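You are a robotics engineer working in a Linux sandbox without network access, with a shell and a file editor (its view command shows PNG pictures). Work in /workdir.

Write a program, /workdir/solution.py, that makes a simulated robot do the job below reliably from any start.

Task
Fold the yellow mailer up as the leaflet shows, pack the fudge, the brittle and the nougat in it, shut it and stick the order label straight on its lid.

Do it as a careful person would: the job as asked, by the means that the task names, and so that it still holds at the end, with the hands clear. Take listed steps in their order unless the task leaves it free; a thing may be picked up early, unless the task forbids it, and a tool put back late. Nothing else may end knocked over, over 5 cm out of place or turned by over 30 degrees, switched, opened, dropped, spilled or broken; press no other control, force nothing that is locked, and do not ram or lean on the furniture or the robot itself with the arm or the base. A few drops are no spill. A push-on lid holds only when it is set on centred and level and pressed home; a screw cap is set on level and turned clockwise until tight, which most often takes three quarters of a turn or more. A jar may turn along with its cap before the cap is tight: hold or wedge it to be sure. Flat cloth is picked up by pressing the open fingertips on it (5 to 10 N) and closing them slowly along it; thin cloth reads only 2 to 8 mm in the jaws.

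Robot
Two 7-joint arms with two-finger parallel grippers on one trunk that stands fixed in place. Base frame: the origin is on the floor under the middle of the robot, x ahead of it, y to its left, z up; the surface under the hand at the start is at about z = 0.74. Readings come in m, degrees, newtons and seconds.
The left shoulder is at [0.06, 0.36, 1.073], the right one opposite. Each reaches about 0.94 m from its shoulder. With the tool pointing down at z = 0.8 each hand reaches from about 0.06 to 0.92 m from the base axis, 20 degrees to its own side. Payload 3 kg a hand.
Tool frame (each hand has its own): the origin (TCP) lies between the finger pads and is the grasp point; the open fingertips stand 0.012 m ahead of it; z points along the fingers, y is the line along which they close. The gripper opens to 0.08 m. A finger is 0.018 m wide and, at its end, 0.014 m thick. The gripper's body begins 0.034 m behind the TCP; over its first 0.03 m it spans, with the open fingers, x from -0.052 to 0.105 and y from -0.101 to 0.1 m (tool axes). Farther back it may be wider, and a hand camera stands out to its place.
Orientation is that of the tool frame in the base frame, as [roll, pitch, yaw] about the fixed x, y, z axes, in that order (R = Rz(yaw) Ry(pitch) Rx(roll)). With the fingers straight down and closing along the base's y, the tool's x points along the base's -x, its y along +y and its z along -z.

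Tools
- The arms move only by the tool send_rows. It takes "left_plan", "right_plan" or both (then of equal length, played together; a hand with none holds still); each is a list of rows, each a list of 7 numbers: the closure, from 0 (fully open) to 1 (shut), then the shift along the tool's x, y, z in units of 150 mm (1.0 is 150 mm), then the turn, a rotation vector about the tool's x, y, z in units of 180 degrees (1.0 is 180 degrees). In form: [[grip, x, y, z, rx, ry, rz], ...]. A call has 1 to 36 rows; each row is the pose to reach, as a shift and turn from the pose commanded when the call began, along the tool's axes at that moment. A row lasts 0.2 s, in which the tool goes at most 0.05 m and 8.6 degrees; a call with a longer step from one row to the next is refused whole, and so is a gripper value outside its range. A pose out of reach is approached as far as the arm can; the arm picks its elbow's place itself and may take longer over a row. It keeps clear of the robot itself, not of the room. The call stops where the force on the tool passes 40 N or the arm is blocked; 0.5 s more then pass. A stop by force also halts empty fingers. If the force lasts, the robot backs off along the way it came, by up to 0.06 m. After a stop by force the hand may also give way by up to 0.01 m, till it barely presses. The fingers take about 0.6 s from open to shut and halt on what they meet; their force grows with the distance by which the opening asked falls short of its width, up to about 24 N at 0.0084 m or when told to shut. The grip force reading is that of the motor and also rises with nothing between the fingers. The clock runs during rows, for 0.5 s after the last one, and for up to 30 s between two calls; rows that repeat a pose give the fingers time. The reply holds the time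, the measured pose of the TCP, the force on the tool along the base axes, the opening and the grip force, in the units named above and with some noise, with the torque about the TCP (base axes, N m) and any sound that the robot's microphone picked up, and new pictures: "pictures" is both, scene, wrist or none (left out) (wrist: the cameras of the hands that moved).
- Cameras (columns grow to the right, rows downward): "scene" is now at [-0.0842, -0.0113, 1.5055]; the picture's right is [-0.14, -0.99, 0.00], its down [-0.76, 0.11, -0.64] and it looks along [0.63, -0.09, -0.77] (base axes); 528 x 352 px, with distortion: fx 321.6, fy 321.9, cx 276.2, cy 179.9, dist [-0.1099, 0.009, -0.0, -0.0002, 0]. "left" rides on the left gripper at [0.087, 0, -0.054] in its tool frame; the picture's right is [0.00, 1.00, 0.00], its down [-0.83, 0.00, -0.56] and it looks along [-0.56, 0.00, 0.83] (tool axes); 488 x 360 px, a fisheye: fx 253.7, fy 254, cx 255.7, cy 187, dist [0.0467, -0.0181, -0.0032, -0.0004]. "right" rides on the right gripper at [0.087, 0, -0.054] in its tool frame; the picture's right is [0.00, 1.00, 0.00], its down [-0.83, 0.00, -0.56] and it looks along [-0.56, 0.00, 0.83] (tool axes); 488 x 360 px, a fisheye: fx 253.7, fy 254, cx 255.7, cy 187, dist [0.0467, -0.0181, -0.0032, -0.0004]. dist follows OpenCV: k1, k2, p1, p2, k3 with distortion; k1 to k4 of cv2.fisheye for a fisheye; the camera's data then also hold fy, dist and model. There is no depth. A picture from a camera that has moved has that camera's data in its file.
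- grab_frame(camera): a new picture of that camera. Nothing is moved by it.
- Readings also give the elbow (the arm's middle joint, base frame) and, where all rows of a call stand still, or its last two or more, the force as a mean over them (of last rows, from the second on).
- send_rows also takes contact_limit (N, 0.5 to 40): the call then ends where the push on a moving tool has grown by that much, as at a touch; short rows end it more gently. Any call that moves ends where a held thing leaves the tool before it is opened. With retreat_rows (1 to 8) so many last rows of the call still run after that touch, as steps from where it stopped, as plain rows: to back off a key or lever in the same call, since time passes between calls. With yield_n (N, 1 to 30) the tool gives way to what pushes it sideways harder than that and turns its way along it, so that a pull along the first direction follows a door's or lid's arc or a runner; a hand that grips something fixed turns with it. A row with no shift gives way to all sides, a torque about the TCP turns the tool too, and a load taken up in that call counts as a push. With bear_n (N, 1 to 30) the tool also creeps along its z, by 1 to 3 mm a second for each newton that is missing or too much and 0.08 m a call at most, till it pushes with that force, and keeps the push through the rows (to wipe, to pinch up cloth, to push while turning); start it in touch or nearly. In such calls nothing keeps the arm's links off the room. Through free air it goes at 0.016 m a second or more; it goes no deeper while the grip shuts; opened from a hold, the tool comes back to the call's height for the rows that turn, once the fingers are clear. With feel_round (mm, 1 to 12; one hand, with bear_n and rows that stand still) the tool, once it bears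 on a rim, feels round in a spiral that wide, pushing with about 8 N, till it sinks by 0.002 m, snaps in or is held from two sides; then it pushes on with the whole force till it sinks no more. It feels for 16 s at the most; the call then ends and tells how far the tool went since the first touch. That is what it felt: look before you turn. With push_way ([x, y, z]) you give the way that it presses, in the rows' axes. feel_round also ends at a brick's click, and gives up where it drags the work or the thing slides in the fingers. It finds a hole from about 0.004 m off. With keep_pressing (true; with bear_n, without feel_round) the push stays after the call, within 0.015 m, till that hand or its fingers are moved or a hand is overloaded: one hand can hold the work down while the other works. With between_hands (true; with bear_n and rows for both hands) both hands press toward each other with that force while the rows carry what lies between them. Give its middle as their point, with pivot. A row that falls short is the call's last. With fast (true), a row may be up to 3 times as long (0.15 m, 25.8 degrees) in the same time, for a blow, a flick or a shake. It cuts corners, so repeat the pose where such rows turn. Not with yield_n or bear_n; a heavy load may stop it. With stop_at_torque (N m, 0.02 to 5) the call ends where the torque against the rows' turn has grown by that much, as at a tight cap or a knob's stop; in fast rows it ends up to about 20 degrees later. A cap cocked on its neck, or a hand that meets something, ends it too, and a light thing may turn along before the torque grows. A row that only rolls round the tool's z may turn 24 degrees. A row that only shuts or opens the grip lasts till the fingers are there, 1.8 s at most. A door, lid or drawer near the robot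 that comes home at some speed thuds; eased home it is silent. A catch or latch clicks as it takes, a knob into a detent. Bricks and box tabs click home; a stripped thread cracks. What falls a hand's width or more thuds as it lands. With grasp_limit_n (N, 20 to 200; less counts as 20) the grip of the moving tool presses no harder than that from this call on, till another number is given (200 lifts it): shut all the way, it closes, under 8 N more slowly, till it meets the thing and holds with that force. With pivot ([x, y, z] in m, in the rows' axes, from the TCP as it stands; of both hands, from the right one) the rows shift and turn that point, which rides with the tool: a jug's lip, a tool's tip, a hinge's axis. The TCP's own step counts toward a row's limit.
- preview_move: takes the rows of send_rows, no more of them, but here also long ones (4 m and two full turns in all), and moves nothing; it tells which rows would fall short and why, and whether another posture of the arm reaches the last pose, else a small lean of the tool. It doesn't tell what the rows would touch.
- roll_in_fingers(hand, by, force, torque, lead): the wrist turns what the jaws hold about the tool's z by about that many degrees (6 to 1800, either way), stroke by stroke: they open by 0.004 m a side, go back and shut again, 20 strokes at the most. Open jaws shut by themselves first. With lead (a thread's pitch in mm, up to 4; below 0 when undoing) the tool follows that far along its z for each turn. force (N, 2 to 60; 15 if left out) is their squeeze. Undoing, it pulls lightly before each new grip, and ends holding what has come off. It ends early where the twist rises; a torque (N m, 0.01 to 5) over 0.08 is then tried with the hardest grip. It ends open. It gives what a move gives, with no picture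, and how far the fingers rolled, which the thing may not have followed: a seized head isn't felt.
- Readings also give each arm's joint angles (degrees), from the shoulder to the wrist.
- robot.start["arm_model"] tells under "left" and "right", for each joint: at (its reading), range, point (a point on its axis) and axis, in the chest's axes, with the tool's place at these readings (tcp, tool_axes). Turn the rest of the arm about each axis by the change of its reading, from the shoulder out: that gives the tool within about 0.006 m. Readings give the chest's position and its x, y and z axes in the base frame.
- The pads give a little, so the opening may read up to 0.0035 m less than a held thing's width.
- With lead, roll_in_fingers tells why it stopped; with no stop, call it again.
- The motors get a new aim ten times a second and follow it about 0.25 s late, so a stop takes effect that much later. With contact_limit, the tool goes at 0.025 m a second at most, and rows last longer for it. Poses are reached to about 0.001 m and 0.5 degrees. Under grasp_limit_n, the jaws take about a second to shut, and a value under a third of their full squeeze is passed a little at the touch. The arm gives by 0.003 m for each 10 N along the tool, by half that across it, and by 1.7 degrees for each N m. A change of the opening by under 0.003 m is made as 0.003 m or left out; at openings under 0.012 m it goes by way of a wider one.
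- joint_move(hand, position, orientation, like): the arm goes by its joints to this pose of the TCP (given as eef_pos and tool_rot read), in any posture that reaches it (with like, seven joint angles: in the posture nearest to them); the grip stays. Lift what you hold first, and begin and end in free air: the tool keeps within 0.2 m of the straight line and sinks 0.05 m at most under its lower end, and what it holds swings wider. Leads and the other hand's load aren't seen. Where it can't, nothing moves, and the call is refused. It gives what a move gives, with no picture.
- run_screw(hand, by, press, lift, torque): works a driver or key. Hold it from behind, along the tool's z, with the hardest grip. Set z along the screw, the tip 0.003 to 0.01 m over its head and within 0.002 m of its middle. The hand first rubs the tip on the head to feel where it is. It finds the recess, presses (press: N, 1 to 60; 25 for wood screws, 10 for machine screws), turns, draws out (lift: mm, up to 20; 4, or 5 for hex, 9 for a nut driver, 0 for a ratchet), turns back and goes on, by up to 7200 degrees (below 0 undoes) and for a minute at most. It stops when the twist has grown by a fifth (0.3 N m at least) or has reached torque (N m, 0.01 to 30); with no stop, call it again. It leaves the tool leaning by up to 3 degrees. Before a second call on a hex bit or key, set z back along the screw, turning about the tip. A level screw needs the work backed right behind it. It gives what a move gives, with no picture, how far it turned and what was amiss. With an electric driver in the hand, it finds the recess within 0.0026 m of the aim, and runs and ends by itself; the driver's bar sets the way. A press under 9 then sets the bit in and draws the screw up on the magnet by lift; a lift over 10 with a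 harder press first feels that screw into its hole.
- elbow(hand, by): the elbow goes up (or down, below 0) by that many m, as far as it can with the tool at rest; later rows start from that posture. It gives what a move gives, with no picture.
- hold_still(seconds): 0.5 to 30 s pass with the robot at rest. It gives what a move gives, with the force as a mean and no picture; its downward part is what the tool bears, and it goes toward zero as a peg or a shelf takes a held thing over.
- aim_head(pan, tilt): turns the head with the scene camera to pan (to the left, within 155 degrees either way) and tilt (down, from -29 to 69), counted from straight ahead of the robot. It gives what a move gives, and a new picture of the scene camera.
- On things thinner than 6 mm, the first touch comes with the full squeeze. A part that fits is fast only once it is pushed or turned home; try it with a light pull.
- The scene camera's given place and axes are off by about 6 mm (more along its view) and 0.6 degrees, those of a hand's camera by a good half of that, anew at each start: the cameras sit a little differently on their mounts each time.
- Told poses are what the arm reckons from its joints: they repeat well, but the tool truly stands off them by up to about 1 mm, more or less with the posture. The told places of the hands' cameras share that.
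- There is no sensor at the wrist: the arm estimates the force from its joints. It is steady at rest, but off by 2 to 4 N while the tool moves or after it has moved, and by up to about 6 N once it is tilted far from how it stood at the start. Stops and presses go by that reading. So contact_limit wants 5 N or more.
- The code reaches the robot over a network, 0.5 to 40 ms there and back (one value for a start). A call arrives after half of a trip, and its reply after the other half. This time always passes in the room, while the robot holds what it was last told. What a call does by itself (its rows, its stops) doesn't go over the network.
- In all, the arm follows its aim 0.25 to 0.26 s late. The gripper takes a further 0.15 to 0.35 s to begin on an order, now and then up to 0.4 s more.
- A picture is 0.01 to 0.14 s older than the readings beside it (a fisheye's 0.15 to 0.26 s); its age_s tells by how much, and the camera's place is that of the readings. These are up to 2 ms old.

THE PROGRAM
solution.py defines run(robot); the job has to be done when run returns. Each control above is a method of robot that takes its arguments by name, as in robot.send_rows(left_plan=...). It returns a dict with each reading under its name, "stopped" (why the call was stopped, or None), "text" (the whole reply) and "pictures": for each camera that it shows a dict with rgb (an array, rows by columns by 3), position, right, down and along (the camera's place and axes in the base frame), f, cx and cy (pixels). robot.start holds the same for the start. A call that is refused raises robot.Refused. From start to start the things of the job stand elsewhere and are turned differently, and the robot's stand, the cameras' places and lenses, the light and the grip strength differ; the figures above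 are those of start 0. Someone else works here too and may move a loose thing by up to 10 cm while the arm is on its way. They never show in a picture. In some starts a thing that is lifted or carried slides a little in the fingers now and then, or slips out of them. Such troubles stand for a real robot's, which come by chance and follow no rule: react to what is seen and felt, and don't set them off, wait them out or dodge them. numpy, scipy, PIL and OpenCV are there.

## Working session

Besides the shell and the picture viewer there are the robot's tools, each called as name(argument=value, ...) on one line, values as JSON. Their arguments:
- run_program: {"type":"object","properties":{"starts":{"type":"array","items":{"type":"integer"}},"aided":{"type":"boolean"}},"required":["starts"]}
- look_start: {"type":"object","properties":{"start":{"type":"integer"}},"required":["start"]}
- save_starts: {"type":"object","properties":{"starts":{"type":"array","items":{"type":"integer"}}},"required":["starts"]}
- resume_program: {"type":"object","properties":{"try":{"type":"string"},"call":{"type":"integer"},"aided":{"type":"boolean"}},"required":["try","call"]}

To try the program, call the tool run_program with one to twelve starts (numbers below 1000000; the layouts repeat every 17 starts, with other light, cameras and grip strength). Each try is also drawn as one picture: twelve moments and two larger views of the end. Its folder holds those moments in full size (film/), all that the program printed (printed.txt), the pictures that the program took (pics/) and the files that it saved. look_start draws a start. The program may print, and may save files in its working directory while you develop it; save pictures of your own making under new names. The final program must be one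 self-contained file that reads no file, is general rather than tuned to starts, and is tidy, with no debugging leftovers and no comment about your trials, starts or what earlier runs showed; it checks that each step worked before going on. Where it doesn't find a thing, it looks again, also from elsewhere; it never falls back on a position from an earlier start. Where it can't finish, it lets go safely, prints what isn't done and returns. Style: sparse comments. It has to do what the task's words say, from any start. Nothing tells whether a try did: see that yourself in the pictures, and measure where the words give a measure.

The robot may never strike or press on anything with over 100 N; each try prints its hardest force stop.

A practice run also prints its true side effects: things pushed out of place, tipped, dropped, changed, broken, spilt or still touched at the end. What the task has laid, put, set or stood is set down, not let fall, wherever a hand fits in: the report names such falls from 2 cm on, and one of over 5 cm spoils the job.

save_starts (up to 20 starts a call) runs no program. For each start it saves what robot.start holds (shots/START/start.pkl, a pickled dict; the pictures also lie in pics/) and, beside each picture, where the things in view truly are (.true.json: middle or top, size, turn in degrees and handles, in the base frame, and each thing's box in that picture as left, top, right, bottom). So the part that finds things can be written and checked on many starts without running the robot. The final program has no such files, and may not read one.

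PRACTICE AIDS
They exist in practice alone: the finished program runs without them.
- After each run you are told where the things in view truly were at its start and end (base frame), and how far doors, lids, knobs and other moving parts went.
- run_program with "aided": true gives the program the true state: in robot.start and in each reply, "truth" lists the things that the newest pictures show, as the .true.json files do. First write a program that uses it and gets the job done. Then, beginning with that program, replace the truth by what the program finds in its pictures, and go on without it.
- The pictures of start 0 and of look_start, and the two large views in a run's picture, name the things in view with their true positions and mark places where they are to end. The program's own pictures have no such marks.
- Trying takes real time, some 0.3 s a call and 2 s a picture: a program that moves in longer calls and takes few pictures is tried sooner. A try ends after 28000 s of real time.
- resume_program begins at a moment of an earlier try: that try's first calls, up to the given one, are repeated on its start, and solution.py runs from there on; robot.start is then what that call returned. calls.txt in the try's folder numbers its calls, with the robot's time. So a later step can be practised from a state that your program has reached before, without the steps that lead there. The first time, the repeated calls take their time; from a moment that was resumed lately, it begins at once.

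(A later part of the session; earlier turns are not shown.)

```bash
cd /workdir; cat src/c_fold.py
```

```text
def shove(a, B, goal):
    """Slides the flat mailer to the goal under both hands' fingertips, which slip by about a third of their way."""
    start, end = (F.world((0, 48, 0)) for F in (B, goal))

    def at(t, h):
        middle, turned = start + (1.5 * t - 0.25) * (end - start), 1.5 * (t - 0.5) * wrap(goal.yaw - B.yaw)
        return {hand: Frame(middle, turned - 90 * SIDE[hand]).pose((112, 0, CARD + h), 0, (10, 0), 0, at=(8.75, 0)) for hand in HANDS}
    for stations, step in (([(0, 70), (0, 5)], 45), ([(0, -5)], 1.6), ([(t, -5) for t in np.linspace(0, 1, 6)], 10), ([(1, 70)], 45)):
        a.play({hand: [at(*station)[hand] for station in stations] for hand in HANDS}, step=step, patience=2); rep(a, 'shove')


def corner(H, v, h, yaw=20):
    """An upright hand, camera outward and turned by yaw, whose leading fingertip corner is at (0, v, h)."""
    return H.pose((0, v, h), yaw - 90, (0, 0), 0, at=(0, 8.75 * cos(yaw) + 13.3 * abs(sin(yaw))))


def behind(H, length, t, lean=15, bite=12, push=1):
    """The hand whose fingertips reach `bite` past the edge of a panel that stands at the angle t on the crease H."""
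    v, h = -(length - push) * cos(t) - 1.4 * sin(t), length * sin(t) + 1.4 - 1.4 * cos(t)
    pitch = min(np.interp(t, (85, 130), (lean, 24)), 15 + 0.45 * max(h - bite * (sin(t) if t > 90 else 1), 0))
    along = max(t, 90 - pitch)
    bite = min(bite, (h - 1.5 - 17.5 * sin(pitch)) / sin(along))
    return H.pose((0, v + bite * cos(along), h - bite * sin(along)), -90, (0, -pitch), 40, at=(0, 8.75))


def crack(a, hand, H, length, holder, top, by, preload):
    """Lifts a flat panel by friction on its edge, far enough for the crease to take a set."""
    other, H2 = OTHER[hand], H.sub(0, 2)
    a.play({hand: [corner(H, -length - 7, h) for h in (80, 7)], other: [holder(H2).but((0, 0, h)) for h in (80, 7)]})
    a.go(hand, corner(H, -length - 7, -0.4), corner(H, -length + 2, -0.4), step=2.2, patience=2)
    a.go(other, holder(H2).but((0, 0, -7)), step=1.6, patience=3); rep(a, 'hold')

    def on(t, r):
        return corner(H2, -r * cos(t), r * sin(t) - 0.4)
    a.go(hand, on(0, length - preload), step=2, patience=1); rep(a, 'pre')
    with suppress(Blocked):
        a.go(hand, *[on(t, length - np.interp(t, (0, 20), (preload, 3))) for t in arc(0, top, by)[1:]]); rep(a, 'top')
    a.wait(1)
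    a.go(hand, on(top * 0.9, length - 2), on(top * 0.8, length + 2), *[on(t, length + 14) for t in arc(top * 0.7, top * 0.4)], step=15)


def front_holder(H):
    return H.pose((0, 96, CARD), 90, (0, 18), 70, at=(0, 8.75))


def back_holder(H):
    return H.pose((0, 76, CARD), 90, (0, -4), 70, at=(0, -8.75))


def crack_front(a, B, hand):
    crack(a, hand, B.sub(-25, -58.9), 58.4, front_holder, 45, 2.5, 3)


def crack_back(a, B, hand):
    crack(a, hand, B.sub(0, 58.9, 180), 226.6, back_holder, 36, 1.3, 2)


def reach_under(a, hand, holder, way, depth=7):
    """Holds the floor down, unless the other hand does so already, and brings the hand to the lifted edge."""
    other = OTHER[hand]
    if other not in a.aim or np.linalg.norm(a.aim[other].p - holder.p) > 25:
        a.play({hand: [way[0].but((0, 0, 80))], other: [holder.but((0, 0, h)) for h in (80, 7)]})
    a.go(other, holder.but((0, 0, -depth)), step=1.6, patience=3); rep(a, 'hold')
    a.go(hand, way[0].but((0, 0, 5)), step=15)
    a.go(hand, way[0], step=2.5, patience=1)
    a.go(hand, *way[1:], step=6, patience=1)


def raise_front(a, B, hand, start=16):
    H, length = B.sub(-25, -58.9), 58.4
    start = np.clip(start, 16, 100)
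    reach_under(a, hand, front_holder(H), [behind(H, length + 13, start), behind(H, length, start)]); rep(a, 'in')
    a.go(hand, *[behind(H, length, t) for t in arc(start, 135, 5)[1:]]); rep(a, 'f135')
    a.go(hand, *[behind(H, length, t, bite=14).but((0, 0, -np.interp(t, (134, 153), (0, 7)))) for t in arc(136, 154, 2)], step=2)
    a.wait(8); rep(a, 'held')
    a.go(hand, *[behind(H, length + 3, t) for t in arc(145, 75)], behind(H, length + 50, 65))
    a.go(OTHER[hand], front_holder(H).but((0, 0, 110)))


def under_lid(B, t, push=2):
    return behind(B.sub(0, 58.9, 180), 226.6, t, lean=35, bite=22, push=push)


def raise_back(a, B, hand, start=4):
    """Raises back wall and lid by the flap's edge as far as the holding hand allows."""
    start, holder = np.clip(start, 4, 60), back_holder(B.sub(0, 58.9, 180))
    reach_under(a, hand, holder, [under_lid(B, start, -10), under_lid(B, start)]); rep(a, 'in')
    a.play({hand: [under_lid(B, t) for t in np.r_[arc(4, 30, 2), arc(33, 60, 3), arc(64, 84, 4)] if t > start],
            OTHER[hand]: [a.aim[OTHER[hand]]]}, patience=2); rep(a, 'b84')
    a.wait(2)
    a.go(hand, *[under_lid(B, t, -2) for t in arc(76, 26, 6)], under_lid(B, 22, -40)); rep(a, 'rest')
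    a.go(OTHER[hand], holder.but((0, 0, 90)))


def fold_back(a, B, hand, start=26, top=153):
    """With the other hand on a side strip, folds the back wall well past upright."""
    holder = B.half(SIDE[hand]).pose((194, 0, CARD), 0, (4, 0), 70, at=(8.75, 0))
    B = B.sub(-25 * SIDE[hand], 0)
    H, start = B.sub(0, 58.9, 180), np.clip(start, 10, 100)

    def low(t):
        return behind(H, 59.5, t, lean=24, bite=15).but((0, 0, -np.interp(t, (134, 153), (0, 7))))
    reach_under(a, hand, holder, [under_lid(B, start - 8, -30).but(H.R @ (0, -30, 0)), under_lid(B, start)], 5); rep(a, 'in')
    a.go(hand, *[under_lid(B, t) for t in arc(start, 125, 5)[1:]]); rep(a, 'b125')
    a.go(hand, behind(H, 226.6, 125, lean=24, bite=22, push=2), low(125), step=15); rep(a, 'slid')
    a.go(hand, *map(low, arc(125, 146, 2)), step=2.5); rep(a, 'over')
    for t in arc(150, top, 4):
        a.wait(3)
        a.go(hand, low(t), step=1.5); rep(a, 'more')
    a.wait(8); rep(a, 'held')
    away = low(115).but(H.R @ (0, -80, 10))
    a.go(hand, *map(low, arc(top, 118, 5)), away, step=8)
    a.play({hand: [away.but(H.R @ (0, -20, 130))], OTHER[hand]: [holder.but((0, 0, 100))]})


def clamp(B, side, lean=8, h=32, gap=0, back=0):
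    """The pinch on the front wall, near its end."""
    return B.half(side).pose((78.5 - 0.56 * lean, -58.9 - back, h), 0, (lean, 0), gap)


def pinch_front(a, B, hand, side, lean=12, press=3):
    a.go(hand, clamp(B, side, lean, 80, 40, 55), clamp(B, side, lean, 70, 40, 4), clamp(B, side, lean, 32, 40, 4))
    a.go(hand, clamp(B, side, lean, gap=14), *[clamp(B, side, lean)] * 3)
    a.holds(hand, 1.2, 5)
    if press:
        a.go(hand, clamp(B, side, lean, 32 - press), step=2)


def release(a, B, hand):
    eased = a.aim[hand].but((0, 0, 3))
    above = eased.but((*eased.lean * 0.7, 40), gap=36)
    a.go(hand, eased, *[eased.but(gap=36)] * 3, above, above.but(B.R @ (0, -45, 20)))


BACK_EAR = np.array([(-55, 44, 30, 15, 32, -3, 78), (-25, 46, 30, 15, 32, -3, 78), (0, 48, 32, 13, 30, 0, 78),
                     (30, 48, 30, -5, 28, 0, 72), (60, 46, 35, -45, 25, -13, 56), (100, 36, 38, -75, 24, -15, 40),
                     (135, 36, 38, -84, 24, -12, 28)]).T


def ear_pose(S, k, t, r, h, az, lean, gap):
    """One fingertip behind an ear (k = 1 front, -1 back) that stands at the angle t, at r from its crease."""
    along, push = np.array([cos(t), k * sin(t)]), np.array([-sin(t), k * cos(t)])
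    x, y = np.array([cos(az), sin(az)]), np.array([-sin(az), cos(az)])
    p = np.array([94.9, -k * 58.9]) + r * along - (8.75 * abs(push @ x) + 6.65 * abs(push @ y) + 1.4) * push
    return S.pose((*(p - 8 * sin(np.array(lean))), h), az, lean, gap, at=y * (gap / 2 + 6.65))


def back_ear(a, B, side):
    S, hand = B.half(side), HAND[side]

    def at(t):
        r, h, az, out, fore, gap = (np.interp(t, BACK_EAR[0], column) for column in BACK_EAR[1:])
        return ear_pose(S, -1, t, r, h, az, (out, fore), gap)
    a.go(hand, at(-55).but(S.R @ (50, 0, 70)), at(-55).but(S.R @ (30, 0, 10)), *map(at, arc(-55, 135))); rep(a, 'be135')
    a.wait(3)
    a.go(hand, *map(at, arc(125, 70, 12)), at(70).but(S.R @ (10, -10, 50)))


def front_ear(a, B, side):
    def at(t):
        return ear_pose(B.half(side), 1, t, 30, 37, 0, (0, 0), 76)
    a.go(HAND[side], at(-50).but((0, 0, 50)), *map(at, arc(-50, 145, 10))); rep(a, 'fe145')
    a.wait(3)
    a.go(HAND[side], *map(at, arc(130, 60, 12)), at(60).but((0, 0, 60)))


def strip_pose(S, t, push=2):
    """Shut fingers that carry the edge of the straight side strip at the angle t."""
    lean, az, bite = np.interp(t, (10, 30, 60, 95), (20, 25, 20, 5)), np.interp(t, (35, 75), (0, -90)), np.interp(t, (10, 35), (14, 17))
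    edge = (98.3, 1.4) + (123.7 - push) * np.array([cos(t), sin(t)]) + 1.4 * np.array([sin(t), -cos(t)])
    along = max(t, 90 - lean)
    u, h = edge - bite * np.array([cos(along), sin(along)])
    return S.pose((u, np.interp(t, (45, 92), (-5, -22)), h), az, (lean, 0), 0, at=(-8.75 * abs(cos(az)) - 13.3 * abs(sin(az)), 0))


def astride(S, u, h, gap, roll=0):
    return S.pose((u, -22, h), -90, (roll, -8), gap)


def raise_side(a, B, side):
    """The holding hand tips the blank so that the other gets under the side strip, stands it up and turns it over."""
    S, hand, other = B.half(side), HAND[side], HAND[-side]
    held = a.aim[other]
    tipped = held.but(S.R @ (-7.2, 0, 8.2), lean=held.lean + S.R[:2, :2] @ (-9, 0))

    def over(k, gap=56):
        u, h = (98.3, 1.4) + sum(r * np.array([cos(t), sin(t)]) for r, t in ((59.1, 91), (6.7, 91 + k / 2), (46, 91 + k), (1.4, 1 + k)))
        return S.pose((u, -22, h), -90, (0, 0), gap, at=(-13.3 - 28, 0))
    outside = strip_pose(S, 10, -20)
    a.go(hand, outside.but((0, 0, 80)))
    a.go(other, tipped, step=3, swing=3); rep(a, 'rolled')
    a.go(hand, outside.but((0, 0, 8)))
    a.go(hand, outside, step=2.5)
    a.go(hand, strip_pose(S, 10), step=6); rep(a, 'under')
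    a.go(other, held.but((0, 0, 4)), step=3, swing=2)
    a.go(other, held, step=1.5); rep(a, 'lowered')
    a.go(hand, *[strip_pose(S, t) for t in np.r_[arc(13, 45, 3), arc(50, 92, 5)]]); rep(a, 's92')
    a.go(hand, *[over(35, gap) for gap in (0, 14, 28, 42, 56, 56, 56)]); rep(a, 'open')
    a.go(hand, *map(over, arc(35, 80, 6)[1:]), astride(S, 86, 53, 56), step=8); rep(a, 'flat')
    a.go(hand, *[astride(S, 81, 52, 44)] * 2, step=5); rep(a, 'astride')


def regain_side(a, B, side, start):
    """Gets astride a side strip that is half folded, and stands it up again."""
    S, hand = B.half(side), HAND[side]

    def at(t):
        return astride(S, 98.3 - 20 * sin(t) + 45 * cos(t), 20 * cos(t) + 45 * sin(t), 56, min(90 - t, 28))
    a.go(hand, at(start).but(S.R @ (35, 0, 75)), at(start).but(S.R @ (10, 0, 20)))
    a.go(hand, *map(at, arc(start, 90, 5)), astride(S, 81, 47, 44), step=6); rep(a, 'regained')


def stand_side(a, B, side, folds):
    if folds['top', side] + folds['inner', side] > 50:
        regain_side(a, B, side, np.clip(folds['outer', side], 35, 80))
    else:
        raise_side(a, B, side)


def latch(a, B, side):
    """Brings the inner wall to the outer one and presses on their top with the palm until the tabs click into the slots."""
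    S, hand, clicks = B.half(side), HAND[side], a.clicks
    a.go(hand, astride(S, 82, 22, 42, -7), step=6); rep(a, 'down')
    a.go(hand, *[astride(S, 100.5 - gap / 2, 22, gap, -7) for gap in (35, 28, 21, 16)]); rep(a, 'near')
    for gap, h in ((10.5, 10), (0, 10), (9.5, 7), (0, 7), (11.5, 8), (0, 11)):
        a.go(hand, *[astride(S, 95, 22, gap, -3)] * 6); rep(a, 'shut %s' % gap)
        a.go(hand, astride(S, 95, h, gap, -3), step=1.6, patience=1); rep(a, 'pressed')
        a.go(hand, *[astride(S, 95, h + 2 - 0.5 * i, 20) for i in range(5)], patience=1); rep(a, 'opened')
        a.go(hand, astride(S, 95, 8, 20), step=1.6, patience=1); rep(a, 'home')
        a.go(hand, astride(S, 95, 22, 20), step=5)
        if a.clicks >= clicks + 2:
            break
    a.go(hand, astride(S, 93, 90, 30))


def first_side(a, B, side, folds):
    """While the first wall latches, the holding hand props the back wall upright by the far wing."""
    other = HAND[-side]

    def prop(v, out=0):
        return B.half(-side).pose((122 + out, v, 130), 0, (30, 0), 0, at=(0, -13.3))
    stand_side(a, B, side, folds)
    release(a, B, other)
    a.go(other, prop(-60, 70), prop(115, 70), prop(115))
    a.go(other, *[prop(46 - 70 * sin(folds['lid']))] * 2, step=8); rep(a, 'poked')
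    latch(a, B, side)
    a.go(other, prop(80), prop(80, 70), prop(-40, 70))


def second_side(a, B, side, folds):
    stand_side(a, B, side, folds)
    latch(a, B, side)
```

```bash
cd /workdir; cat src/g_steps.py; cat dev/dbg.py
```

```text
LABEL_PLACE = 24, 0
STRIP = ('outer', 'top', 'inner')


def ears(wall, t):
    return {(wall + ' ear', side): t for side in (1, -1)}


def strip(side, *angles):
    return dict(zip([(name, side) for name in STRIP], angles))


def edge_angle(folds):
    """How steeply the flap's edge stands over the back wall's crease."""
    angles = np.cumsum([folds[name] for name in ('back', 'lid', 'flap')])
    return heading([(59.5, 114.3, 52.8) @ f(angles) for f in (cos, sin)])


def lid_lean(folds):
    return folds['back'] + folds['lid'] - 90


def wall_gestures(hand):
    def play(a, B):
        crack_front(a, B, OTHER[hand])
        raise_front(a, B, OTHER[hand])
        crack_back(a, B, hand)
        raise_back(a, B, hand)
        fold_back(a, B, hand)
    return Sweep(play, {'front': 0}, 90 + 90 * SIDE[hand], 16, (510, 700, 120))


def side_gestures(side, folds):
    def play(a, B):
        pinch_front(a, B, HAND[-side], -side)
        for gesture in (back_ear, front_ear, lean_lid):
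            gesture(a, B, side)
        (first_side if side > 0 else second_side)(a, B, side, {**folds, **strip(side, 0, 0, 0)})
    return Sweep(play, folds, -90, 4, (535, 570, 35))


def lid_gestures(folds):
    def play(a, B):
        for side in (1, -1):
            pinch_side(a, B, -side)
            turn_wing(a, B, side)
            squeeze_wing(a, B, side)
        bend_flap(a, B, 1)
        shut_lid(a, B, 1)
        lay_label(a, B.sub(*LABEL_PLACE))
    return Sweep(play, folds, -90, 4, (535, 570, 35))


class Job(Cell):
    def until(self, done, attempt, *guesses, tries=4):
        """Repeats the attempt until the mailer is seen to be as it should."""
        for n in range(tries):
            if done(self.box.folds):
                return
            try:
                attempt(self.box.folds, n)
            except Blocked as trouble:
                log('BLOCKED', trouble)
                self.withdraw()
            self.watch(*guesses)
        if not done(self.box.folds):
            raise Failed('the card does not stay folded')

    def place_for_walls(self):
        return self.bring({hand: wall_gestures(hand) for hand in HANDS})

    def fold_front_wall(self):
        def attempt(folds, n):
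            hand = OTHER[self.place_for_walls()]
            if folds['front'] < 10:
                self.perform(crack_front, hand, elbows=42)
                raise_front(self.arms, self.box.frame, hand)
            else:
                self.perform(raise_front, hand, folds['front'], elbows=42)
        self.until(lambda folds: folds['front'] > 75, attempt,
                   [{'front': t, **ears('front', -26 * (t > 80))} for t in arc(0, 98, 7)])

    def fold_back_wall(self):
        tops = iter((153, 157, 160, 160, 160, 160))

        def attempt(folds, n):
            hand, edge = self.place_for_walls(), edge_angle(folds)
            if edge > 18:
                self.perform(fold_back, hand, edge - 6, next(tops), elbows=12)
            elif edge > 4:
                self.perform(raise_back, hand, edge, elbows=18)
            else:
                self.perform(crack_back, hand, elbows=18)
                raise_back(self.arms, self.box.frame, hand)
        self.until(lambda folds: folds['back'] > 76, attempt,
                   [{'back': t, 'lid': 6 * (t > 10), **ears('back', -20 * (t > 78))} for t in arc(0, 98, 3.5)], tries=6)

    def place(self, goal):
        self.persist(lambda: (self.watch(), self.bring({None: goal})))

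    def fold_side_walls(self):
        for side in (1, -1):
            self.place(side_gestures(side, self.box.folds))
            self.fold_side(side)
        self.let_go()
        self.place(lid_gestures(self.box.folds))

    def fold_side(self, side):
        def hold():
            self.hold(pinch_front, HAND[-side], -side, hand=HAND[-side], elbows=52)

        def lean_back(limit):
            def attempt(folds, n):
                hold()
                self.perform(lean_lid, side, lid_lean(folds), 27 + 6 * n)
            self.until(lambda folds: lid_lean(folds) < limit, attempt, span('lid', -21, 14))

        def turn_in(name, gesture, elbows, *guesses):
            def attempt(folds, n):
                hold()
                self.perform(gesture, side, elbows=elbows)
            self.until(lambda folds: folds[name, side] > 50, attempt, span((name, side), -28, 91), *guesses)
        if side < 0:
            lean_back(2)
        clicks = self.arms.clicks
        for _ in range(3):
            turn_in('back ear', back_ear, 52, span('back', 70, 91))
            turn_in('front ear', front_ear, 36)
            lean_back(3)
            try:
                hold()
                self.perform(first_side if side > 0 else second_side, side, self.box.folds)
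                self.holder = self.holder if side < 0 else None
            except Blocked as trouble:
                log('BLOCKED', trouble)
                self.withdraw()
            if self.arms.clicks > clicks:
                upright = ('front', 'back', ('front ear', side), ('back ear', side))
                self.box = self.box.but(folds={**strip(side, 90, 90, 90), **dict.fromkeys(upright, 90)})
                return self.watch(span('lid', -21, 14))
            self.arms.wait(20)
            self.watch([strip(side, t, k, k) for t in arc(0, 70, 10) for k in (0, 25, 50, 65)], span('back', 70, 91))
        raise Failed('a side wall does not latch')

    def pack(self, name, u):
        for _ in range(5):
            try:
                self.travel({'right': self.station('right')})
                self.look()
                az, width = self.take(name)
                if width > 40:
                    self.set_aside(name, self.box.frame.o[None], az, width)
                    continue
                put_in(self.arms, self.box.frame, 'left', u)
                del self.sweets[name]
                packed(self, name)
                return
            except Blocked as trouble:
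                log('BLOCKED', trouble)
                self.withdraw()
        raise Failed(f'the {name} keeps slipping away')

    def pack_sweets(self):
        for name, u in zip(SWEETS, (43, -43, 0)):
            self.pack(name, u)

    def shut(self):
        for side in (-1, 1):
            def wing(folds, n):
                self.hold(pinch_side, -side, hand=HAND[-side])
                if folds['wing', side] < 45:
                    self.perform(turn_wing, side, lid_lean(folds), max(folds['wing', side], 0))
                self.perform(squeeze_wing, side)
            self.until(lambda folds: folds['wing', side] > 80, wing, span(('wing', side), 0, 105), span('lid', -21, 14))

        def flap(folds, n):
            self.hold(pinch_side, -1, hand='left')
            self.perform(bend_flap, 1, lid_lean(folds), folds['flap'])

        def lid(folds, n):
            if folds['lid'] > 68:
                self.perform(press_lid, 1, min(folds['lid'], 86) - 4)
            else:
                self.hold(pinch_side, -1, hand='left')
                self.perform(shut_lid, 1, lid_lean(folds))
                self.holder = None
        self.until(lambda folds: folds['flap'] > 45, flap, [{'lid': t, 'flap': k} for t in arc(-28, 7, 7) for k in arc(0, 84, 12)])
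        self.until(lambda folds: folds['lid'] > 86, lid, [{'lid': t, 'flap': 88 if t > 70 else 60} for t in arc(-21, 91, 7)])

    def sight_label(self, frame, h):
        """The label's frame as the right hand's camera sees it from over this place, or None."""
        for _ in range(2):
            self.travel({'right': frame.pose((0, 40, h + 60), -90, gap=80)}, elbows_for('right', frame))
            view, = self.views('right')
            found, share = fit_label(view, frame, h)
            labelled(self, view, found, share)
            if share > 0.75:
                return found
            frame = found

    def stick_label(self):
        for n in range(4):
            try:
                self.travel(ASIDE)
                self.look()
                scene, = self.views('scene')
                F = self.sight_label(find_label(scene, self.table.open) or self.label, FEEDER)
                if not F:
                    continue
                self.perform(lambda a, _: peel(a, F, 'right'), elbows=elbows_for('right', F))
                self.look()
                self.perform(lambda a, B: lay_label(a, B.sub(*LABEL_PLACE)), elbows=-20)
                self.watch()
                F = self.sight_label(self.box.frame.sub(*LABEL_PLACE), 60)
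                if F:
                    self.perform(lambda a, _: smooth_label(a, F, 'right'), elbows=0)
                    return
            except Blocked as trouble:
                log('BLOCKED', trouble)
                self.withdraw()
        raise Failed('the label was not seen on the lid')


def run(robot):
    job = Job(Spy(robot))
    steps = [('find the things', job.survey), ('fold the front wall', job.fold_front_wall),
             ('fold the back wall', job.fold_back_wall), ('fold the side walls', job.fold_side_walls),
             ('pack the sweets', job.pack_sweets), ('shut the mailer', job.shut), ('stick the label on', job.stick_label)]
    steps = staged(job, steps)
    try:
        while steps:
            steps[0][1]()
            steps.pop(0)
    except (Failed, Blocked, robot.Refused) as trouble:
        print(f'Not done ({trouble}):', ', '.join(name for name, _ in steps)); log(traceback.format_exc())
    with suppress(Blocked, robot.Refused):
        job.withdraw()
        job.travel(ASIDE)

import pickle, time, traceback
CAP=1150; LOG=[]; KNOWN={}; DATA=[]; T0=time.time(); TRUST=True
def log(*a):
    LOG.append(' '.join(str(x) for x in a)); open('log.txt','w').write('\n'.join(LOG)+'\n')
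def short(n): return ''.join(w[0] for w in n[14:].split())
KEY={'front':'fw','back':'bw','lid':'l','flap':'tf'}
for s_,n_ in ((1,'r'),(-1,'l')): KEY.update({(k_,s_):n_+v_ for k_,v_ in (('front ear','fe'),('back ear','be'),('wing','lw'),('outer','ow'),('top','wt'),('inner','iw'))})
def note(r):
    for t in r.get('truth') or []: KNOWN[t['name']]=t
def angs(r): return {short(t['name']):t['now'] for t in r.get('truth') or [] if 'now' in t}
def frame_of(t): return Frame((t['centre'][0]*1000,t['centre'][1]*1000,740),t['yaw'])
def fmt(v): return '['+','.join('%.0f'%x if abs(x)>=9.5 else '%.1f'%x for x in v)+']'
def rep(a,tag):
    if not isinstance(a,Arms): return
    tag=re.sub(r'\{.*\}','',tag); tag=re.sub(r'np.float64\((-?\d+)\.\d*\)',r'\1',re.sub(r'<[^>]*object[^>]*>','',tag)); r=a.reply; note(r); t=KNOWN.get('yellow mailer'); s=''; F=frame_of(t) if t else ROOM
    for h in HANDS:
        p=F.local(a.measured(h).p)
        if p[2]<240: s+=f" {h[0].upper()}{fmt(p)} F{fmt(np.array(r[h+'_contact_force'])@F.R)} g{a.gap(h):.1f}/{r[h+'_grip_force']:.0f}"
    if tag[:2] in('==','ST'): s+=''.join(' '+h[0]+str([round(q) for q in r[h+'_joint angles']]).replace(' ','') for h in HANDS if h+'_joint angles' in r)
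    extra=[l[:200] for l in r['text'].split('\n') if 'as far as' in l or 'heard' in l]
    log(tag,r['time_s'],' '.join(f'{k}={v:.0f}' for k,v in angs(r).items() if abs(v)>2.4 and abs(v-90)>2.4),f"<{F.o[0]:.0f},{F.o[1]:.0f} y{F.yaw:.0f} t{t['tilt']}>" if t else '',s,*extra)
class Spy:
    def __init__(s,robot): s.r=robot; s.start=robot.start; s.Refused=robot.Refused; s.fresh={}; s.n=0; note(robot.start)
    def __getattr__(s,name):
        def call(**k):
            r=getattr(s.r,name)(**k); note(r); s.n+=1
            if r.get('time_s',0)>CAP and not hasattr(Spy,'capped'): Spy.capped=1; raise Failed('cap')
            if name!='grab_frame': s.fresh={}
            s.fresh.update(angs(r)); return r
        return call
def keep(c,kind,views,**more):
    DATA.append(dict(kind=kind,views=[(v.picture,v.mount.copy()) for v in views],known=dict(KNOWN),fresh=dict(c.robot.fresh),t=c.arms.reply['time_s'],**more))
    pickle.dump(DATA[-1],open('look%03d.pkl'%len(DATA),'wb'))
def miss(f,name,span=360):
    return fmt([*frame_of(KNOWN[name]).local(f.o)[:2],wrap(f.yaw-KNOWN[name]['yaw'],span)]) if f and name in KNOWN else (f and fmt([*f.o[:2],f.yaw]))
def seen(c,views,guesses,box,share):
    keep(c,'look',views,guesses=guesses,prior=(c.box.frame.o,c.box.frame.yaw,c.box.folds)); A=c.robot.fresh
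    names={n for g in guesses for n in g[0]}|{n for n in KEY if abs(A.get(KEY[n],box.folds[n])-box.folds[n])>5}
    log(f'look#{len(DATA)} call {c.robot.n} t={c.arms.reply["time_s"]} rt={time.time()-T0:.0f} share={share:.2f}',miss(box.frame,'yellow mailer'),*[f"{KEY[n]}={box.folds[n]:.0f}/{A.get(KEY[n],np.nan):.0f}" for n in KEY if n in names])
    if TRUST or not A: return box,share
    F=frame_of(KNOWN['yellow mailer'])
    return box.but(F if apart(F,box.frame)>6 else None,{n:A[KEY[n]] for n in KEY if abs(A.get(KEY[n],box.folds[n])-box.folds[n])>5}),1
def surveyed(c,views,share):
    keep(c,'survey',views); log('survey',c.arms.reply['time_s'],round(share,2),miss(c.box.frame,'yellow mailer'),miss(c.label,'order label'))
def preview(a,hand,*way):
    path=a.interpolate({hand:way},60,20)[hand]
    t=a.robot.preview_move(**{hand+'_plan':a.rows(hand,path[:36])})['text']; return f'{len(path)} '+t[:260].replace('\n',' ')

def sighted(c,name,view,found):
    keep(c,'sweet',[view],name=name); log(f'sweet#{len(DATA)}',name,miss(found,name,180))
def planned(c,hold,frames,costs,now):
    log(f'plan rt={time.time()-T0:.0f}',hold,len(frames),fmt([*frames[-1].o[:2],frames[-1].yaw]),min(costs,key=costs.get),'%.1f now %.1f'%(min(costs.values()),now))
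def packed(c,name):
    keep(c,'packed',c.views('left'),name=name)
    t=KNOWN.get(name)
    if t: B=frame_of(KNOWN['yellow mailer']); log('packed',name,fmt(B.local(1000*np.array(t['centre']))),round(wrap(t['yaw']-B.yaw,180)),t.get('tilt'))
def labelled(c,view,found,share):
    keep(c,'label',[view]); log(f'label#{len(DATA)} share={share:.2f}',miss(found,'order label'),fmt([*c.box.frame.local(found.o)[:2],wrap(found.yaw-c.box.frame.yaw)]))
def state(c):
    fr=lambda f:(f.o,f.yaw)
    return dict(maps=c.table.maps,box=fr(c.box.frame),folds=c.box.folds,label=fr(c.label),sweets={k:fr(f) for k,f in c.sweets.items()},mounts=c.mounts)
def restore(c,d):
    c.table=Table.__new__(Table); c.table.maps=d['maps']; c.box=Mailer(Frame(*d['box']),d['folds']); c.label=Frame(*d['label'])
    c.sweets={k:Frame(*f) for k,f in d['sweets'].items()}; c.mounts=d['mounts']
FIRST,LAST,SAVED=0,6,None
def staged(c,steps):
    def wrapped(i,name,f):
        def g():
            f(); pickle.dump(state(c),open(f'cell{i}.pkl','wb')); log(f'#### {name} done, call {c.robot.n}, t={c.arms.reply["time_s"]}, rt={time.time()-T0:.0f}')
        return name,g
    if SAVED: restore(c,SAVED)
    return [wrapped(i,*s) for i,s in enumerate(steps) if FIRST<=i<=LAST]
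```

```bash
cd /workdir; cat src/a_motion.py src/f_job.py
```

```text
"""Folds the mailer, packs the three sweets, shuts it and labels it. Lengths in mm, angles in degrees."""
import re
from contextlib import suppress

import cv2
import numpy as np
from scipy import ndimage
from scipy.spatial import KDTree
from scipy.spatial.transform import Rotation

HANDS = ('left', 'right')
OTHER = {'left': 'right', 'right': 'left'}
HAND = {-1: 'left', 1: 'right'}
SIDE = {'left': -1, 'right': 1}
SHOULDER = {'left': np.array([60, 360, 1073]), 'right': np.array([60, -360, 1073])}
TABLE = 740
TIP = 12.2
FLIP = np.diag([1., -1., -1.])


class Failed(Exception):
    """The job can't go on."""


class Blocked(Exception):
    """A move was cut short."""


def sin(a):
    return np.sin(np.radians(a))


def cos(a):
    return np.cos(np.radians(a))


def wrap(a, span=360):
    return (a + span / 2) % span - span / 2


def heading(v):
    return np.degrees(np.arctan2(v[1], v[0]))


def turn(vector):
    return cv2.Rodrigues(np.radians(np.asarray(vector, float)))[0]


def spin(a):
    return turn((0, 0, a))


def tilt(lean):
    return turn((-lean[1], lean[0], 0))


def arc(a0, a1, by=8):
    return np.linspace(a0, a1, int(np.ceil(abs(a1 - a0) / by)) + 1)


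class Pose:
    """A TCP place, the hand camera's bearing, the way the hand leans, and the jaws' opening."""

    def __init__(self, p, az, lean=(0, 0), gap=None):
        self.p, self.az, self.lean, self.gap = np.array(p, float), az, np.array(lean, float), gap

    @staticmethod
    def of(p, R, gap):
        up = -R[:, 2]
        lean = up[:2] / max(np.hypot(*up[:2]), 1e-9) * np.degrees(np.arccos(min(1, up[2])))
        return Pose(p, heading(tilt(lean).T @ R[:, 0]), lean, gap)

    @property
    def R(self):
        return tilt(self.lean) @ spin(self.az) @ FLIP

    def but(self, shift=(0, 0, 0), **changes):
        return Pose(**{**vars(self), 'p': self.p + shift, **changes})


class Frame:
    """Level axes u, v, h with their origin on the table; with side = -1 the u axis is mirrored."""

    def __init__(self, origin, yaw, side=1):
        self.o, self.yaw, self.side = np.array(origin, float), wrap(yaw), side
        self.R = spin(yaw) * (side, 1, 1)

    def world(self, p):
        return self.o + np.asarray(p, float) @ self.R.T

    def local(self, p):
        return (np.asarray(p, float) - self.o) @ self.R

    def sub(self, u, v, yaw=0):
        return Frame(self.world((u, v, 0)), self.yaw + self.side * yaw, self.side)

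    def half(self, side):
        return Frame(self.o, self.yaw, side)

    def pose(self, p, az, lean=(0, 0), gap=None, at=(0, 0)):
        """The pose that puts the point `at` of the fingertips' end plane on p."""
        tcp = np.array(p, float) - tilt(lean) @ (at[0], at[1], -TIP)
        return Pose(self.world(tcp), self.yaw + (az if self.side > 0 else 180 - az), self.R[:2, :2] @ lean, gap)


ROOM = Frame((0, 0, TABLE), 0)


def wrist_turn(hand, p, az):
    """How far the last joint stands from the middle of its range."""
    out = p - SHOULDER[hand]
    return wrap(az - np.degrees(np.arctan2(out[..., 1], out[..., 0])) + 135 * SIDE[hand])


class Rehearsal:
    """Stands in for the arms and only notes the poses."""

    def __init__(self, aim=()):
        self.aim, self.steps, self.clicks = dict(aim), [], 0

    def play(self, ways, **options):
        for i in range(max(map(len, ways.values()))):
            self.aim.update({hand: way[min(i, len(way) - 1)] for hand, way in ways.items()})
            self.steps.append(dict(self.aim))

    def go(self, hand, *way, **options):
        return self.play({hand: way}, **options)

    def wait(self, seconds):
        pass

    def holds(self, hand, low, high, force=0):
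        pass


class Arms(Rehearsal):
    def __init__(self, robot):
        super().__init__()
        self.robot, self.reply = robot, robot.start
        self.aim = {hand: self.measured(hand) for hand in HANDS}

    def note(self, reply):
        self.reply = reply
        self.clicks += sum(line.count('click') for line in reply['text'].splitlines() if 'heard' in line)

    def gap(self, hand):
        return 1000 * self.reply[hand + '_finger_gap']

    def measured(self, hand):
        R = Rotation.from_euler('xyz', self.reply[hand + '_tool_rot'], degrees=True).as_matrix()
        return Pose.of(1000 * np.array(self.reply[hand + '_eef_pos']), R, self.gap(hand))

    def rows(self, hand, poses):
        p, R = self.aim[hand].p, self.aim[hand].R
        return [[float(np.clip(1 - q.gap / 80, 0, 1)), *map(float, (q.p - p) @ R / 150),
                 *map(float, Rotation.from_matrix(R.T @ q.R).as_rotvec() / np.pi)] for q in poses]

    def interpolate(self, ways, step, swing):
        last = {hand: self.aim[hand] for hand in ways}
        paths = {hand: [] for hand in ways}
        for i in range(max(map(len, ways.values()))):
            legs, n = {}, 1
            for hand, way in ways.items():
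                a, b = last[hand], way[min(i, len(way) - 1)]
                b = b.but(gap=a.gap if b.gap is None else b.gap)
                swung = wrist_turn(hand, b.p, b.az) - wrist_turn(hand, a.p, a.az)
                b.az = a.az + swung + wrap(b.az - a.az - swung)
                angle = abs(b.az - a.az) + np.linalg.norm(b.lean - a.lean)
                n = max(n, int(np.ceil(max(np.linalg.norm(b.p - a.p) / step, angle / swing) - 1e-6)))
                legs[hand], last[hand] = (a, b), b
            for hand, (a, b) in legs.items():
                paths[hand] += [Pose(a.p + t * (b.p - a.p), a.az + t * (b.az - a.az), a.lean + t * (b.lean - a.lean),
                                     a.gap + t * (b.gap - a.gap)) for t in np.arange(1, n + 1) / n]
        return paths

    def play(self, ways, step=45, swing=8.3, patience=0, **options):
        """Moves each hand through its poses, in step with the other, and goes on after so many stops by force."""
        while len(next(iter(ways.values()))):
            paths = self.interpolate(ways, step, swing)
            turned = np.max([[abs(q.az - path[0].az) for q in path] for path in paths.values()], 0)
            size = int(np.argmax(np.r_[turned[:36] > 130, True]))
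            self.note(self.robot.send_rows(**{hand + '_plan': self.rows(hand, path[:size]) for hand, path in paths.items()}, **options))
            stopped, text = self.reply['stopped'] or '', self.reply['text']
            if re.search(r'row \d+', stopped):
                size = min(size, int(re.search(r'row (\d+)', stopped)[1]))
            self.aim.update({hand: path[size - 1] for hand, path in paths.items()})
            off = max(np.linalg.norm(self.measured(hand).p - self.aim[hand].p) for hand in paths)
            if stopped or 'as far as the arm can' in text and off > 3:
                for hand in HANDS if stopped else paths:
                    self.aim[hand] = self.measured(hand).but(gap=self.aim[hand].gap)
                rep(self, 'STOP ' + stopped + ' off %.0f' % off)
                if stopped and 'left the tool' not in stopped:
                    patience, size = patience - 1, size - 1
                if patience < 0 or off > (25 if stopped else 15):
                    raise Blocked(stopped or 'out of reach')
            ways = {hand: path[size:] for hand, path in paths.items()}

    def repose(self, hand, out, pose=None):
        """Sets the shoulder so that the elbow swings out by about this angle as the hand goes down, clear of the other arm."""
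        q, pose = self.reply[hand + '_joint angles'], pose or self.aim[hand]
        bearing = SIDE[hand] * heading(pose.p - SHOULDER[hand])
        lack = out - (bearing - q[0] + q[2]) / 2
        if abs(lack) > 8 or abs(q[4]) > 45 or pose is not self.aim[hand]:
            out += np.clip(0.15 * lack, -7, 7)
            like = np.array([bearing - out, 0, out, 132, 0, 48, -45 - SIDE[hand] * wrist_turn(hand, pose.p, pose.az)])
            with suppress(self.robot.Refused):
                self.note(self.robot.joint_move(hand=hand, position=(pose.p / 1000).tolist(), like=like.tolist(),
                                                orientation=Rotation.from_matrix(pose.R).as_euler('xyz', degrees=True).tolist()))
                self.aim[hand] = pose.but(gap=self.aim[hand].gap)
                if self.reply['stopped']:
                    self.aim.update({each: self.measured(each).but(gap=self.aim[each].gap) for each in HANDS}); rep(self, 'STOP joint move ' + self.reply['stopped'])

    def correct(self, hand):
        """Makes up for a hand that hangs in free air somewhere else than it was sent."""
        goal, now = self.aim[hand], self.measured(hand)
        if np.linalg.norm(goal.p - now.p) > 2.2 or np.trace(goal.R.T @ now.R) < 1 + 2 * cos(1.5):
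            self.aim[hand] = now.but(gap=goal.gap); log('corrected', hand, fmt(now.p - goal.p))
            self.go(hand, goal)

    def wait(self, seconds):
        self.note(self.robot.hold_still(seconds=seconds))

    def holds(self, hand, low, high, force=0):
        if self.gap(hand) > high or self.reply[hand + '_grip_force'] < force:
            self.wait(1)
        if not low <= self.gap(hand) <= high or self.reply[hand + '_grip_force'] < force:
            raise Blocked('missed the grip')


HIGH = TABLE + 265
ASIDE = {hand: Pose((400, -480 * SIDE[hand], 1030), 180, gap=80) for hand in HANDS}


def span(name, low, high):
    return [{name: t} for t in arc(low, high, 7)]


def distances(places, points):
    return KDTree(points[:, :2]).query(places[:, :2])[0]


def apart(A, B):
    return np.linalg.norm(A.o - B.o) + 2.5 * abs(wrap(A.yaw - B.yaw))


def elbows_for(hand, frame):
    """Close to the shoulder, an arm needs its elbow out."""
    return np.interp(np.linalg.norm((frame.o - SHOULDER[hand])[:2]), (440, 520), (40, 0))


class Cell:
    """The arms and cameras, and what they have found out about the table."""

    def __init__(self, robot):
        self.robot, self.arms = robot, Arms(robot)
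        self.mounts = {camera: np.zeros(7) for camera in ('scene', *HANDS)}
        self.box = self.table = self.label = self.holder = None
        self.sweets = {}

    def views(self, *cameras):
        self.arms.wait(0.5)
        return [View(self.robot.grab_frame(camera=camera)['pictures'][camera], self.mounts[camera]) for camera in cameras]

    def station(self, hand):
        x, y, _ = self.box.frame.o if self.box else (500, 0, 0)
        return Pose((np.clip(x, 430, 590), y - 230 * SIDE[hand], HIGH), -90 * SIDE[hand], gap=80)

    def travel(self, targets, elbows=None, direct=False):
        """Takes hands up and apart, turns them where they have room, and brings them down on their targets."""
        a, ways = self.arms, {}

        def above(hand, pose, other):
            spread = max(0, 260 - SIDE[hand] * (other.p[1] - pose.p[1])) / len(targets)
            return [pose.but((0, 0, np.clip(HIGH - pose.p[2], 0, 40))),
                    Pose((pose.p[0], pose.p[1] - SIDE[hand] * spread, max(pose.p[2], HIGH)), pose.az, gap=pose.gap)]

        def leg(first, **options):
            moving = {hand: way[first:first + 2] for hand, way in ways.items() if any(
                np.linalg.norm(q.p - a.aim[hand].p) + abs(wrap(q.az - a.aim[hand].az)) > 0.1 for q in way[first:first + 2])}
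            if moving:
                a.play(moving, **options)
        for hand, target in targets.items():
            now, other = a.aim[hand], OTHER[hand]
            if now.p[2] < HIGH - 5 and np.linalg.norm(now.p - target.p) < 40 and np.trace(now.R.T @ target.R) > 2.9:
                ways[hand] = [now] * 5 + [target]
                continue
            near, over = above(hand, target, targets.get(other, a.aim[other]))
            turn_at = over if direct or abs(wrap(target.az - now.az)) < 30 else over.but(p=self.station(hand).p)
            ways[hand] = [*above(hand, now, a.aim[other]), turn_at, over, near, target]
        leg(0)
        leg(2, step=90, swing=20, fast=True)
        for hand in targets:
            if elbows is not None and a.aim[hand].p[2] > HIGH - 5:
                a.repose(hand, elbows)
        leg(4)
        for hand in targets if elbows is not None else ():
            a.correct(hand)

    def withdraw(self):
        """Lets go of whatever the fingers hold and draws both hands back, the one that holds the mailer last."""
        a = self.arms
        order = sorted(HANDS, key=lambda hand: (hand == self.holder, -a.aim[hand].p[2]))
        for hand in order:
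            for _ in range(3):
                with suppress(Blocked):
                    pose = a.aim[hand]
                    if pose.p[2] < HIGH - 10:
                        u, v, _ = self.box.frame.local(pose.p)
                        off = self.box.frame.R @ (70 * np.sign(u) * (abs(u) > 112), 70 * np.sign(v) * (abs(v) > 72), 0)
                        pose = pose.but((0, 0, 3), gap=np.clip(a.gap(hand) + 10, 22, 80))
                        off = off + (0, 0, 8) if off.any() and pose.p[2] > TABLE + 24 else -50 * pose.R[:, 2]
                        a.go(hand, *[pose] * 4, pose.but(off), pose.but(off + (0, 0, 75)), step=12)
                    break
        self.holder = None
        for hand in order:
            with suppress(Blocked):
                self.travel({hand: self.station(hand).but(az=a.aim[hand].az)})
            a.repose(hand, 25, self.station(hand))

    def let_go(self):
        if self.holder:
            hand, self.holder = self.holder, None
            release(self.arms, self.box.frame, hand)

    def persist(self, action, *arguments, tries=3):
        """Plays the action anew, from free hands, when it is cut short."""
        for _ in range(tries - 1):
            try:
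                return action(*arguments)
            except Blocked as trouble:
                log('BLOCKED', trouble)
                self.withdraw()
        return action(*arguments)

    def watch(self, *guesses):
        def action():
            self.travel({hand: self.station(hand) for hand in HANDS if hand != self.holder})
            self.look(*guesses)
        self.persist(action)

    def look(self, *guesses, cameras=('scene', *HANDS)):
        """Finds the mailer anew. Each guess lists the states that some of its creases may be in."""
        views = self.views(*cameras)
        box, share = track(views, self.box, guesses)
        box, share = seen(self, views, guesses, box, share)
        if share < 0.5:
            raise Blocked('the mailer is not in sight')
        self.box = box

    def perform(self, gesture, *arguments, elbows=38):
        """Brings the hands to where a gesture begins, makes sure that the mailer is still there, and plays it."""
        for _ in range(4):
            B, rehearsal = self.box.frame, Rehearsal({self.holder: self.arms.aim[self.holder]} if self.holder else {})
            gesture(rehearsal, B, *arguments)
            firsts = {hand: next(step[hand] for step in rehearsal.steps if hand in step) for hand in rehearsal.aim if hand != self.holder}
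            idle = {hand: self.station(hand) for hand in HANDS if hand != self.holder and hand not in firsts}
            self.travel({hand: pose for hand, pose in idle.items() if self.arms.aim[hand].p[2] < HIGH - 5})
            self.travel(firsts, elbows)
            if not self.holder:
                self.look(cameras=('scene', *firsts))
            if apart(B, self.box.frame) > 40:
                raise Blocked('the mailer has been moved')
            if apart(B, self.box.frame) < 10:
                rep(self.arms, '== ' + gesture.__name__ + str(arguments))
                return gesture(self.arms, self.box.frame, *arguments)
        raise Blocked('the mailer does not lie still')

    def survey(self):
        """Finds the flat mailer, calibrates the cameras on it and maps the table."""
        for pan in (None, 0, 20, -20):
            self.travel(ASIDE, direct=True)
            if pan is not None:
                self.robot.aim_head(pan=pan, tilt=52)
            scene, = views = self.views('scene')
            self.box = find_blank(scene)
            if not self.box:
                continue
            x, y, _ = self.box.frame.world((0, 48, 0))
            for dx, dy, z, az, lean in ((-100, 150, 980, 170, 0), (0, 140, 1010, 0, -25), (0, 150, 960, 90, 0)):
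                self.arms.play({hand: [Pose((np.clip(x, 480, 560) + dx, y - dy * SIDE[hand], z), -az * SIDE[hand], (lean, 0))]
                                for hand in HANDS}, step=90, swing=20, fast=True)
                views += self.views(*HANDS)
            self.box, share = calibrate(views, self.box)
            self.table = Table(scene, self.box)
            self.label = find_label(scene, self.table.open)
            surveyed(self, views, share)
            if share > 0.85 and self.label:
                self.table.add_feeder(self.label)
                self.note_sweets([scene])
                return
        raise Failed('the mailer and the label feeder were not both found')

    def outside(self, points):
        u, v, _ = np.moveaxis(self.box.frame.local(points), -1, 0)
        return self.table.open(points) & ((abs(u) > 100) | (abs(v) > 62))

    def note_sweets(self, views, names=SWEETS):
        for name in names:
            for view in views:
                found = find_sweet(view, name, self.outside)
                if found:
                    self.sweets[name] = found
                    break

    def locate(self, name):
        """Finds a sweet with the head camera, else with the left hand's from round the mailer."""
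        for x, y in ((None, None), (400, 480), (480, 330), (680, 330), (480, 0), (650, 0)):
            if x:
                self.travel({'left': Pose((x, y, HIGH + 25), 180, gap=80), 'right': ASIDE['right']})
            self.sweets.pop(name, None)
            self.note_sweets(self.views('scene', 'left'), [name])
            if name in self.sweets:
                return
        raise Failed(f'the {name} is not to be found')

    def grips(self, name):
        """The ways to take a sweet, best first: cost, the hand's bearing and the width between the jaws."""
        F, ways = self.sweets[name], []
        card = np.vstack([face[0] for face in self.box.faces()])
        card = card[card[:, 2] > TABLE + 8]
        others = [G for other, G in self.sweets.items() if other != name]
        for turned in (0, 90, 180, 270):
            az, width = F.yaw + turned, SWEETS[name][2] if turned % 180 else 40
            pose = sweet_grip(F, az, 7, min(width + 26, 80))
            cost = Sweep(lambda a, _: a.go('left', pose.but(-F.o * (1, 1, 0)))).cost(self.table, F.o[None], 0, wanted=12, rim=0)[0]
            points = hand_points(pose)
            if len(card):
                cost += excess(-np.linalg.norm(points[:, None] - card, axis=2).min(), -30, 6)
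            for G in others:
                cost += excess(-np.max(abs(G.local(points[-4:])[:, :2]) - (37, 20), 1).min(), -4, 2)
            ways.append((cost + 6 * (width > 40) + abs(wrist_turn('left', F.o, az)) / 300, az, width))
        return sorted(ways)

    def take(self, name):
        """Looks at the sweet from right above it and picks it up. Returns the hand's bearing and the width held."""
        a = self.arms
        self.locate(name)
        for _ in range(5):
            F, (_, az, width) = self.sweets[name], self.grips(name)[0]
            hover = sweet_grip(F, az, 100, 80)
            if np.linalg.norm(a.aim['left'].p - hover.p) < 60 and abs(wrap(a.aim['left'].az - az)) < 45:
                a.go('left', hover)
            else:
                self.travel({'left': hover}, 12)
            view, = self.views('left')
            found = find_sweet(view, name, self.outside, ROOM.sub(*F.o[:2]), 130)
            sighted(self, name, view, found)
            if not found:
                self.locate(name)
                continue
            self.sweets[name] = found
            if np.linalg.norm(found.o - F.o) < 12 and abs(wrap(found.yaw - F.yaw, 180)) < 20:
                az += wrap(found.yaw - az, 90)
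                pick(a, found, 'left', az, width)
                return az, width
        raise Blocked(f'the {name} does not lie still')

    def set_aside(self, name, taken, az, width):
        """Sets the held sweet down where it is clear of the points taken and easy to pick up again."""
        here, places = self.sweets[name], spots(ROOM, np.arange(300, 760, 15), np.arange(100, 760, 15)).reshape(-1, 3)
        others = np.array([G.o for other, G in self.sweets.items() if other != name] + [(0, 0, 0)])
        reach = np.linalg.norm((places - SHOULDER['left'])[:, :2], axis=1)
        cost = (excess(-distances(places, taken), -130, 20) + excess(-distances(places, others), -110, 8) +
                excess(-self.table.room('edge', places), -55, 6) + excess(-self.table.room('leaflet', places), -140, 12) +
                excess(reach, 650, 20) + excess(-reach, -350, 20) + excess(-places[:, 1], -430, 120) +
                np.linalg.norm(places - here.o, axis=1) / 300)
        there = Frame(places[cost.argmin()], here.yaw)
        set_down(self.arms, there, 'left', az, width)
        self.sweets[name] = there

    def clear(self, taken):
        """Moves the sweets that lie near any of these points."""
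        self.note_sweets(self.views('scene'), list(self.sweets))
        for name in sorted(self.sweets, key=lambda name: -self.sweets[name].o[1]):
            outline = self.sweets[name].world([(u, v, 0) for u in (-37, 0, 37) for v in (-20, 20)])
            if distances(outline, taken).min() < 28:
                self.let_go()
                self.set_aside(name, taken, *self.take(name))

    def move_mailer(self, key, frames):
        self.let_go()
        if key:
            hand, side = key
            self.travel({OTHER[hand]: ASIDE[OTHER[hand]]})
            self.perform(pinch_front, hand, side, 8, 0, elbows=15)
            self.arms.go(hand, *[clamp(F, side) for F in frames[1:]], step=20, swing=6); rep(self.arms, 'dragged')
            self.box = self.box.but(frames[-1])
            release(self.arms, self.box.frame, hand)
            return self.watch()
        while frames:
            last = max([0] + [i for i, F in enumerate(frames) if apart(F, frames[0]) < 125 and abs(wrap(F.yaw - frames[0].yaw)) < 31])
            self.perform(shove, frames[last], elbows=25)
            self.box, frames = self.box.but(frames[last]), frames[last + 1:]
            self.watch()

    def bring(self, goals):
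        """Moves the mailer to where one of the goals has room, clears the sweets from there and returns the goal's key."""
        def costs(frame):
            return {key: goal.cost_at(self.table, frame) for key, goal in goals.items()}
        enough = 1.5
        for _ in range(3):
            if min(costs(self.box.frame).values()) < enough:
                break
            holds = {None: Sweep(lambda a, B: None, self.box.folds)} if self.box.folds['front'] < 60 else {
                (hand, side): Sweep(lambda a, B: a.go(hand, clamp(B, side)), self.box.folds) for hand in HANDS for side in (1, -1)}
            hold, frames = plan_drag(self.table, self.box, goals.values(), holds)
            ends = costs(frames[-1])
            enough = min(ends.values()) + 2
            planned(self, hold, frames, ends, min(costs(self.box.frame).values()))
            if min(costs(self.box.frame).values()) > enough:
                self.clear(np.vstack([holds[hold].low_points(F) for F in frames] + [goals[min(ends, key=ends.get)].low_points(frames[-1])]))
                self.move_mailer(hold, frames)
        key = min(goals, key=costs(self.box.frame).get)
        self.clear(goals[key].low_points(self.box.frame))
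        return key

    def hold(self, gesture, *arguments, hand, elbows=38):
        if self.holder != hand:
            self.let_go()
            self.perform(gesture, *arguments, elbows=elbows)
            self.holder = hand
```

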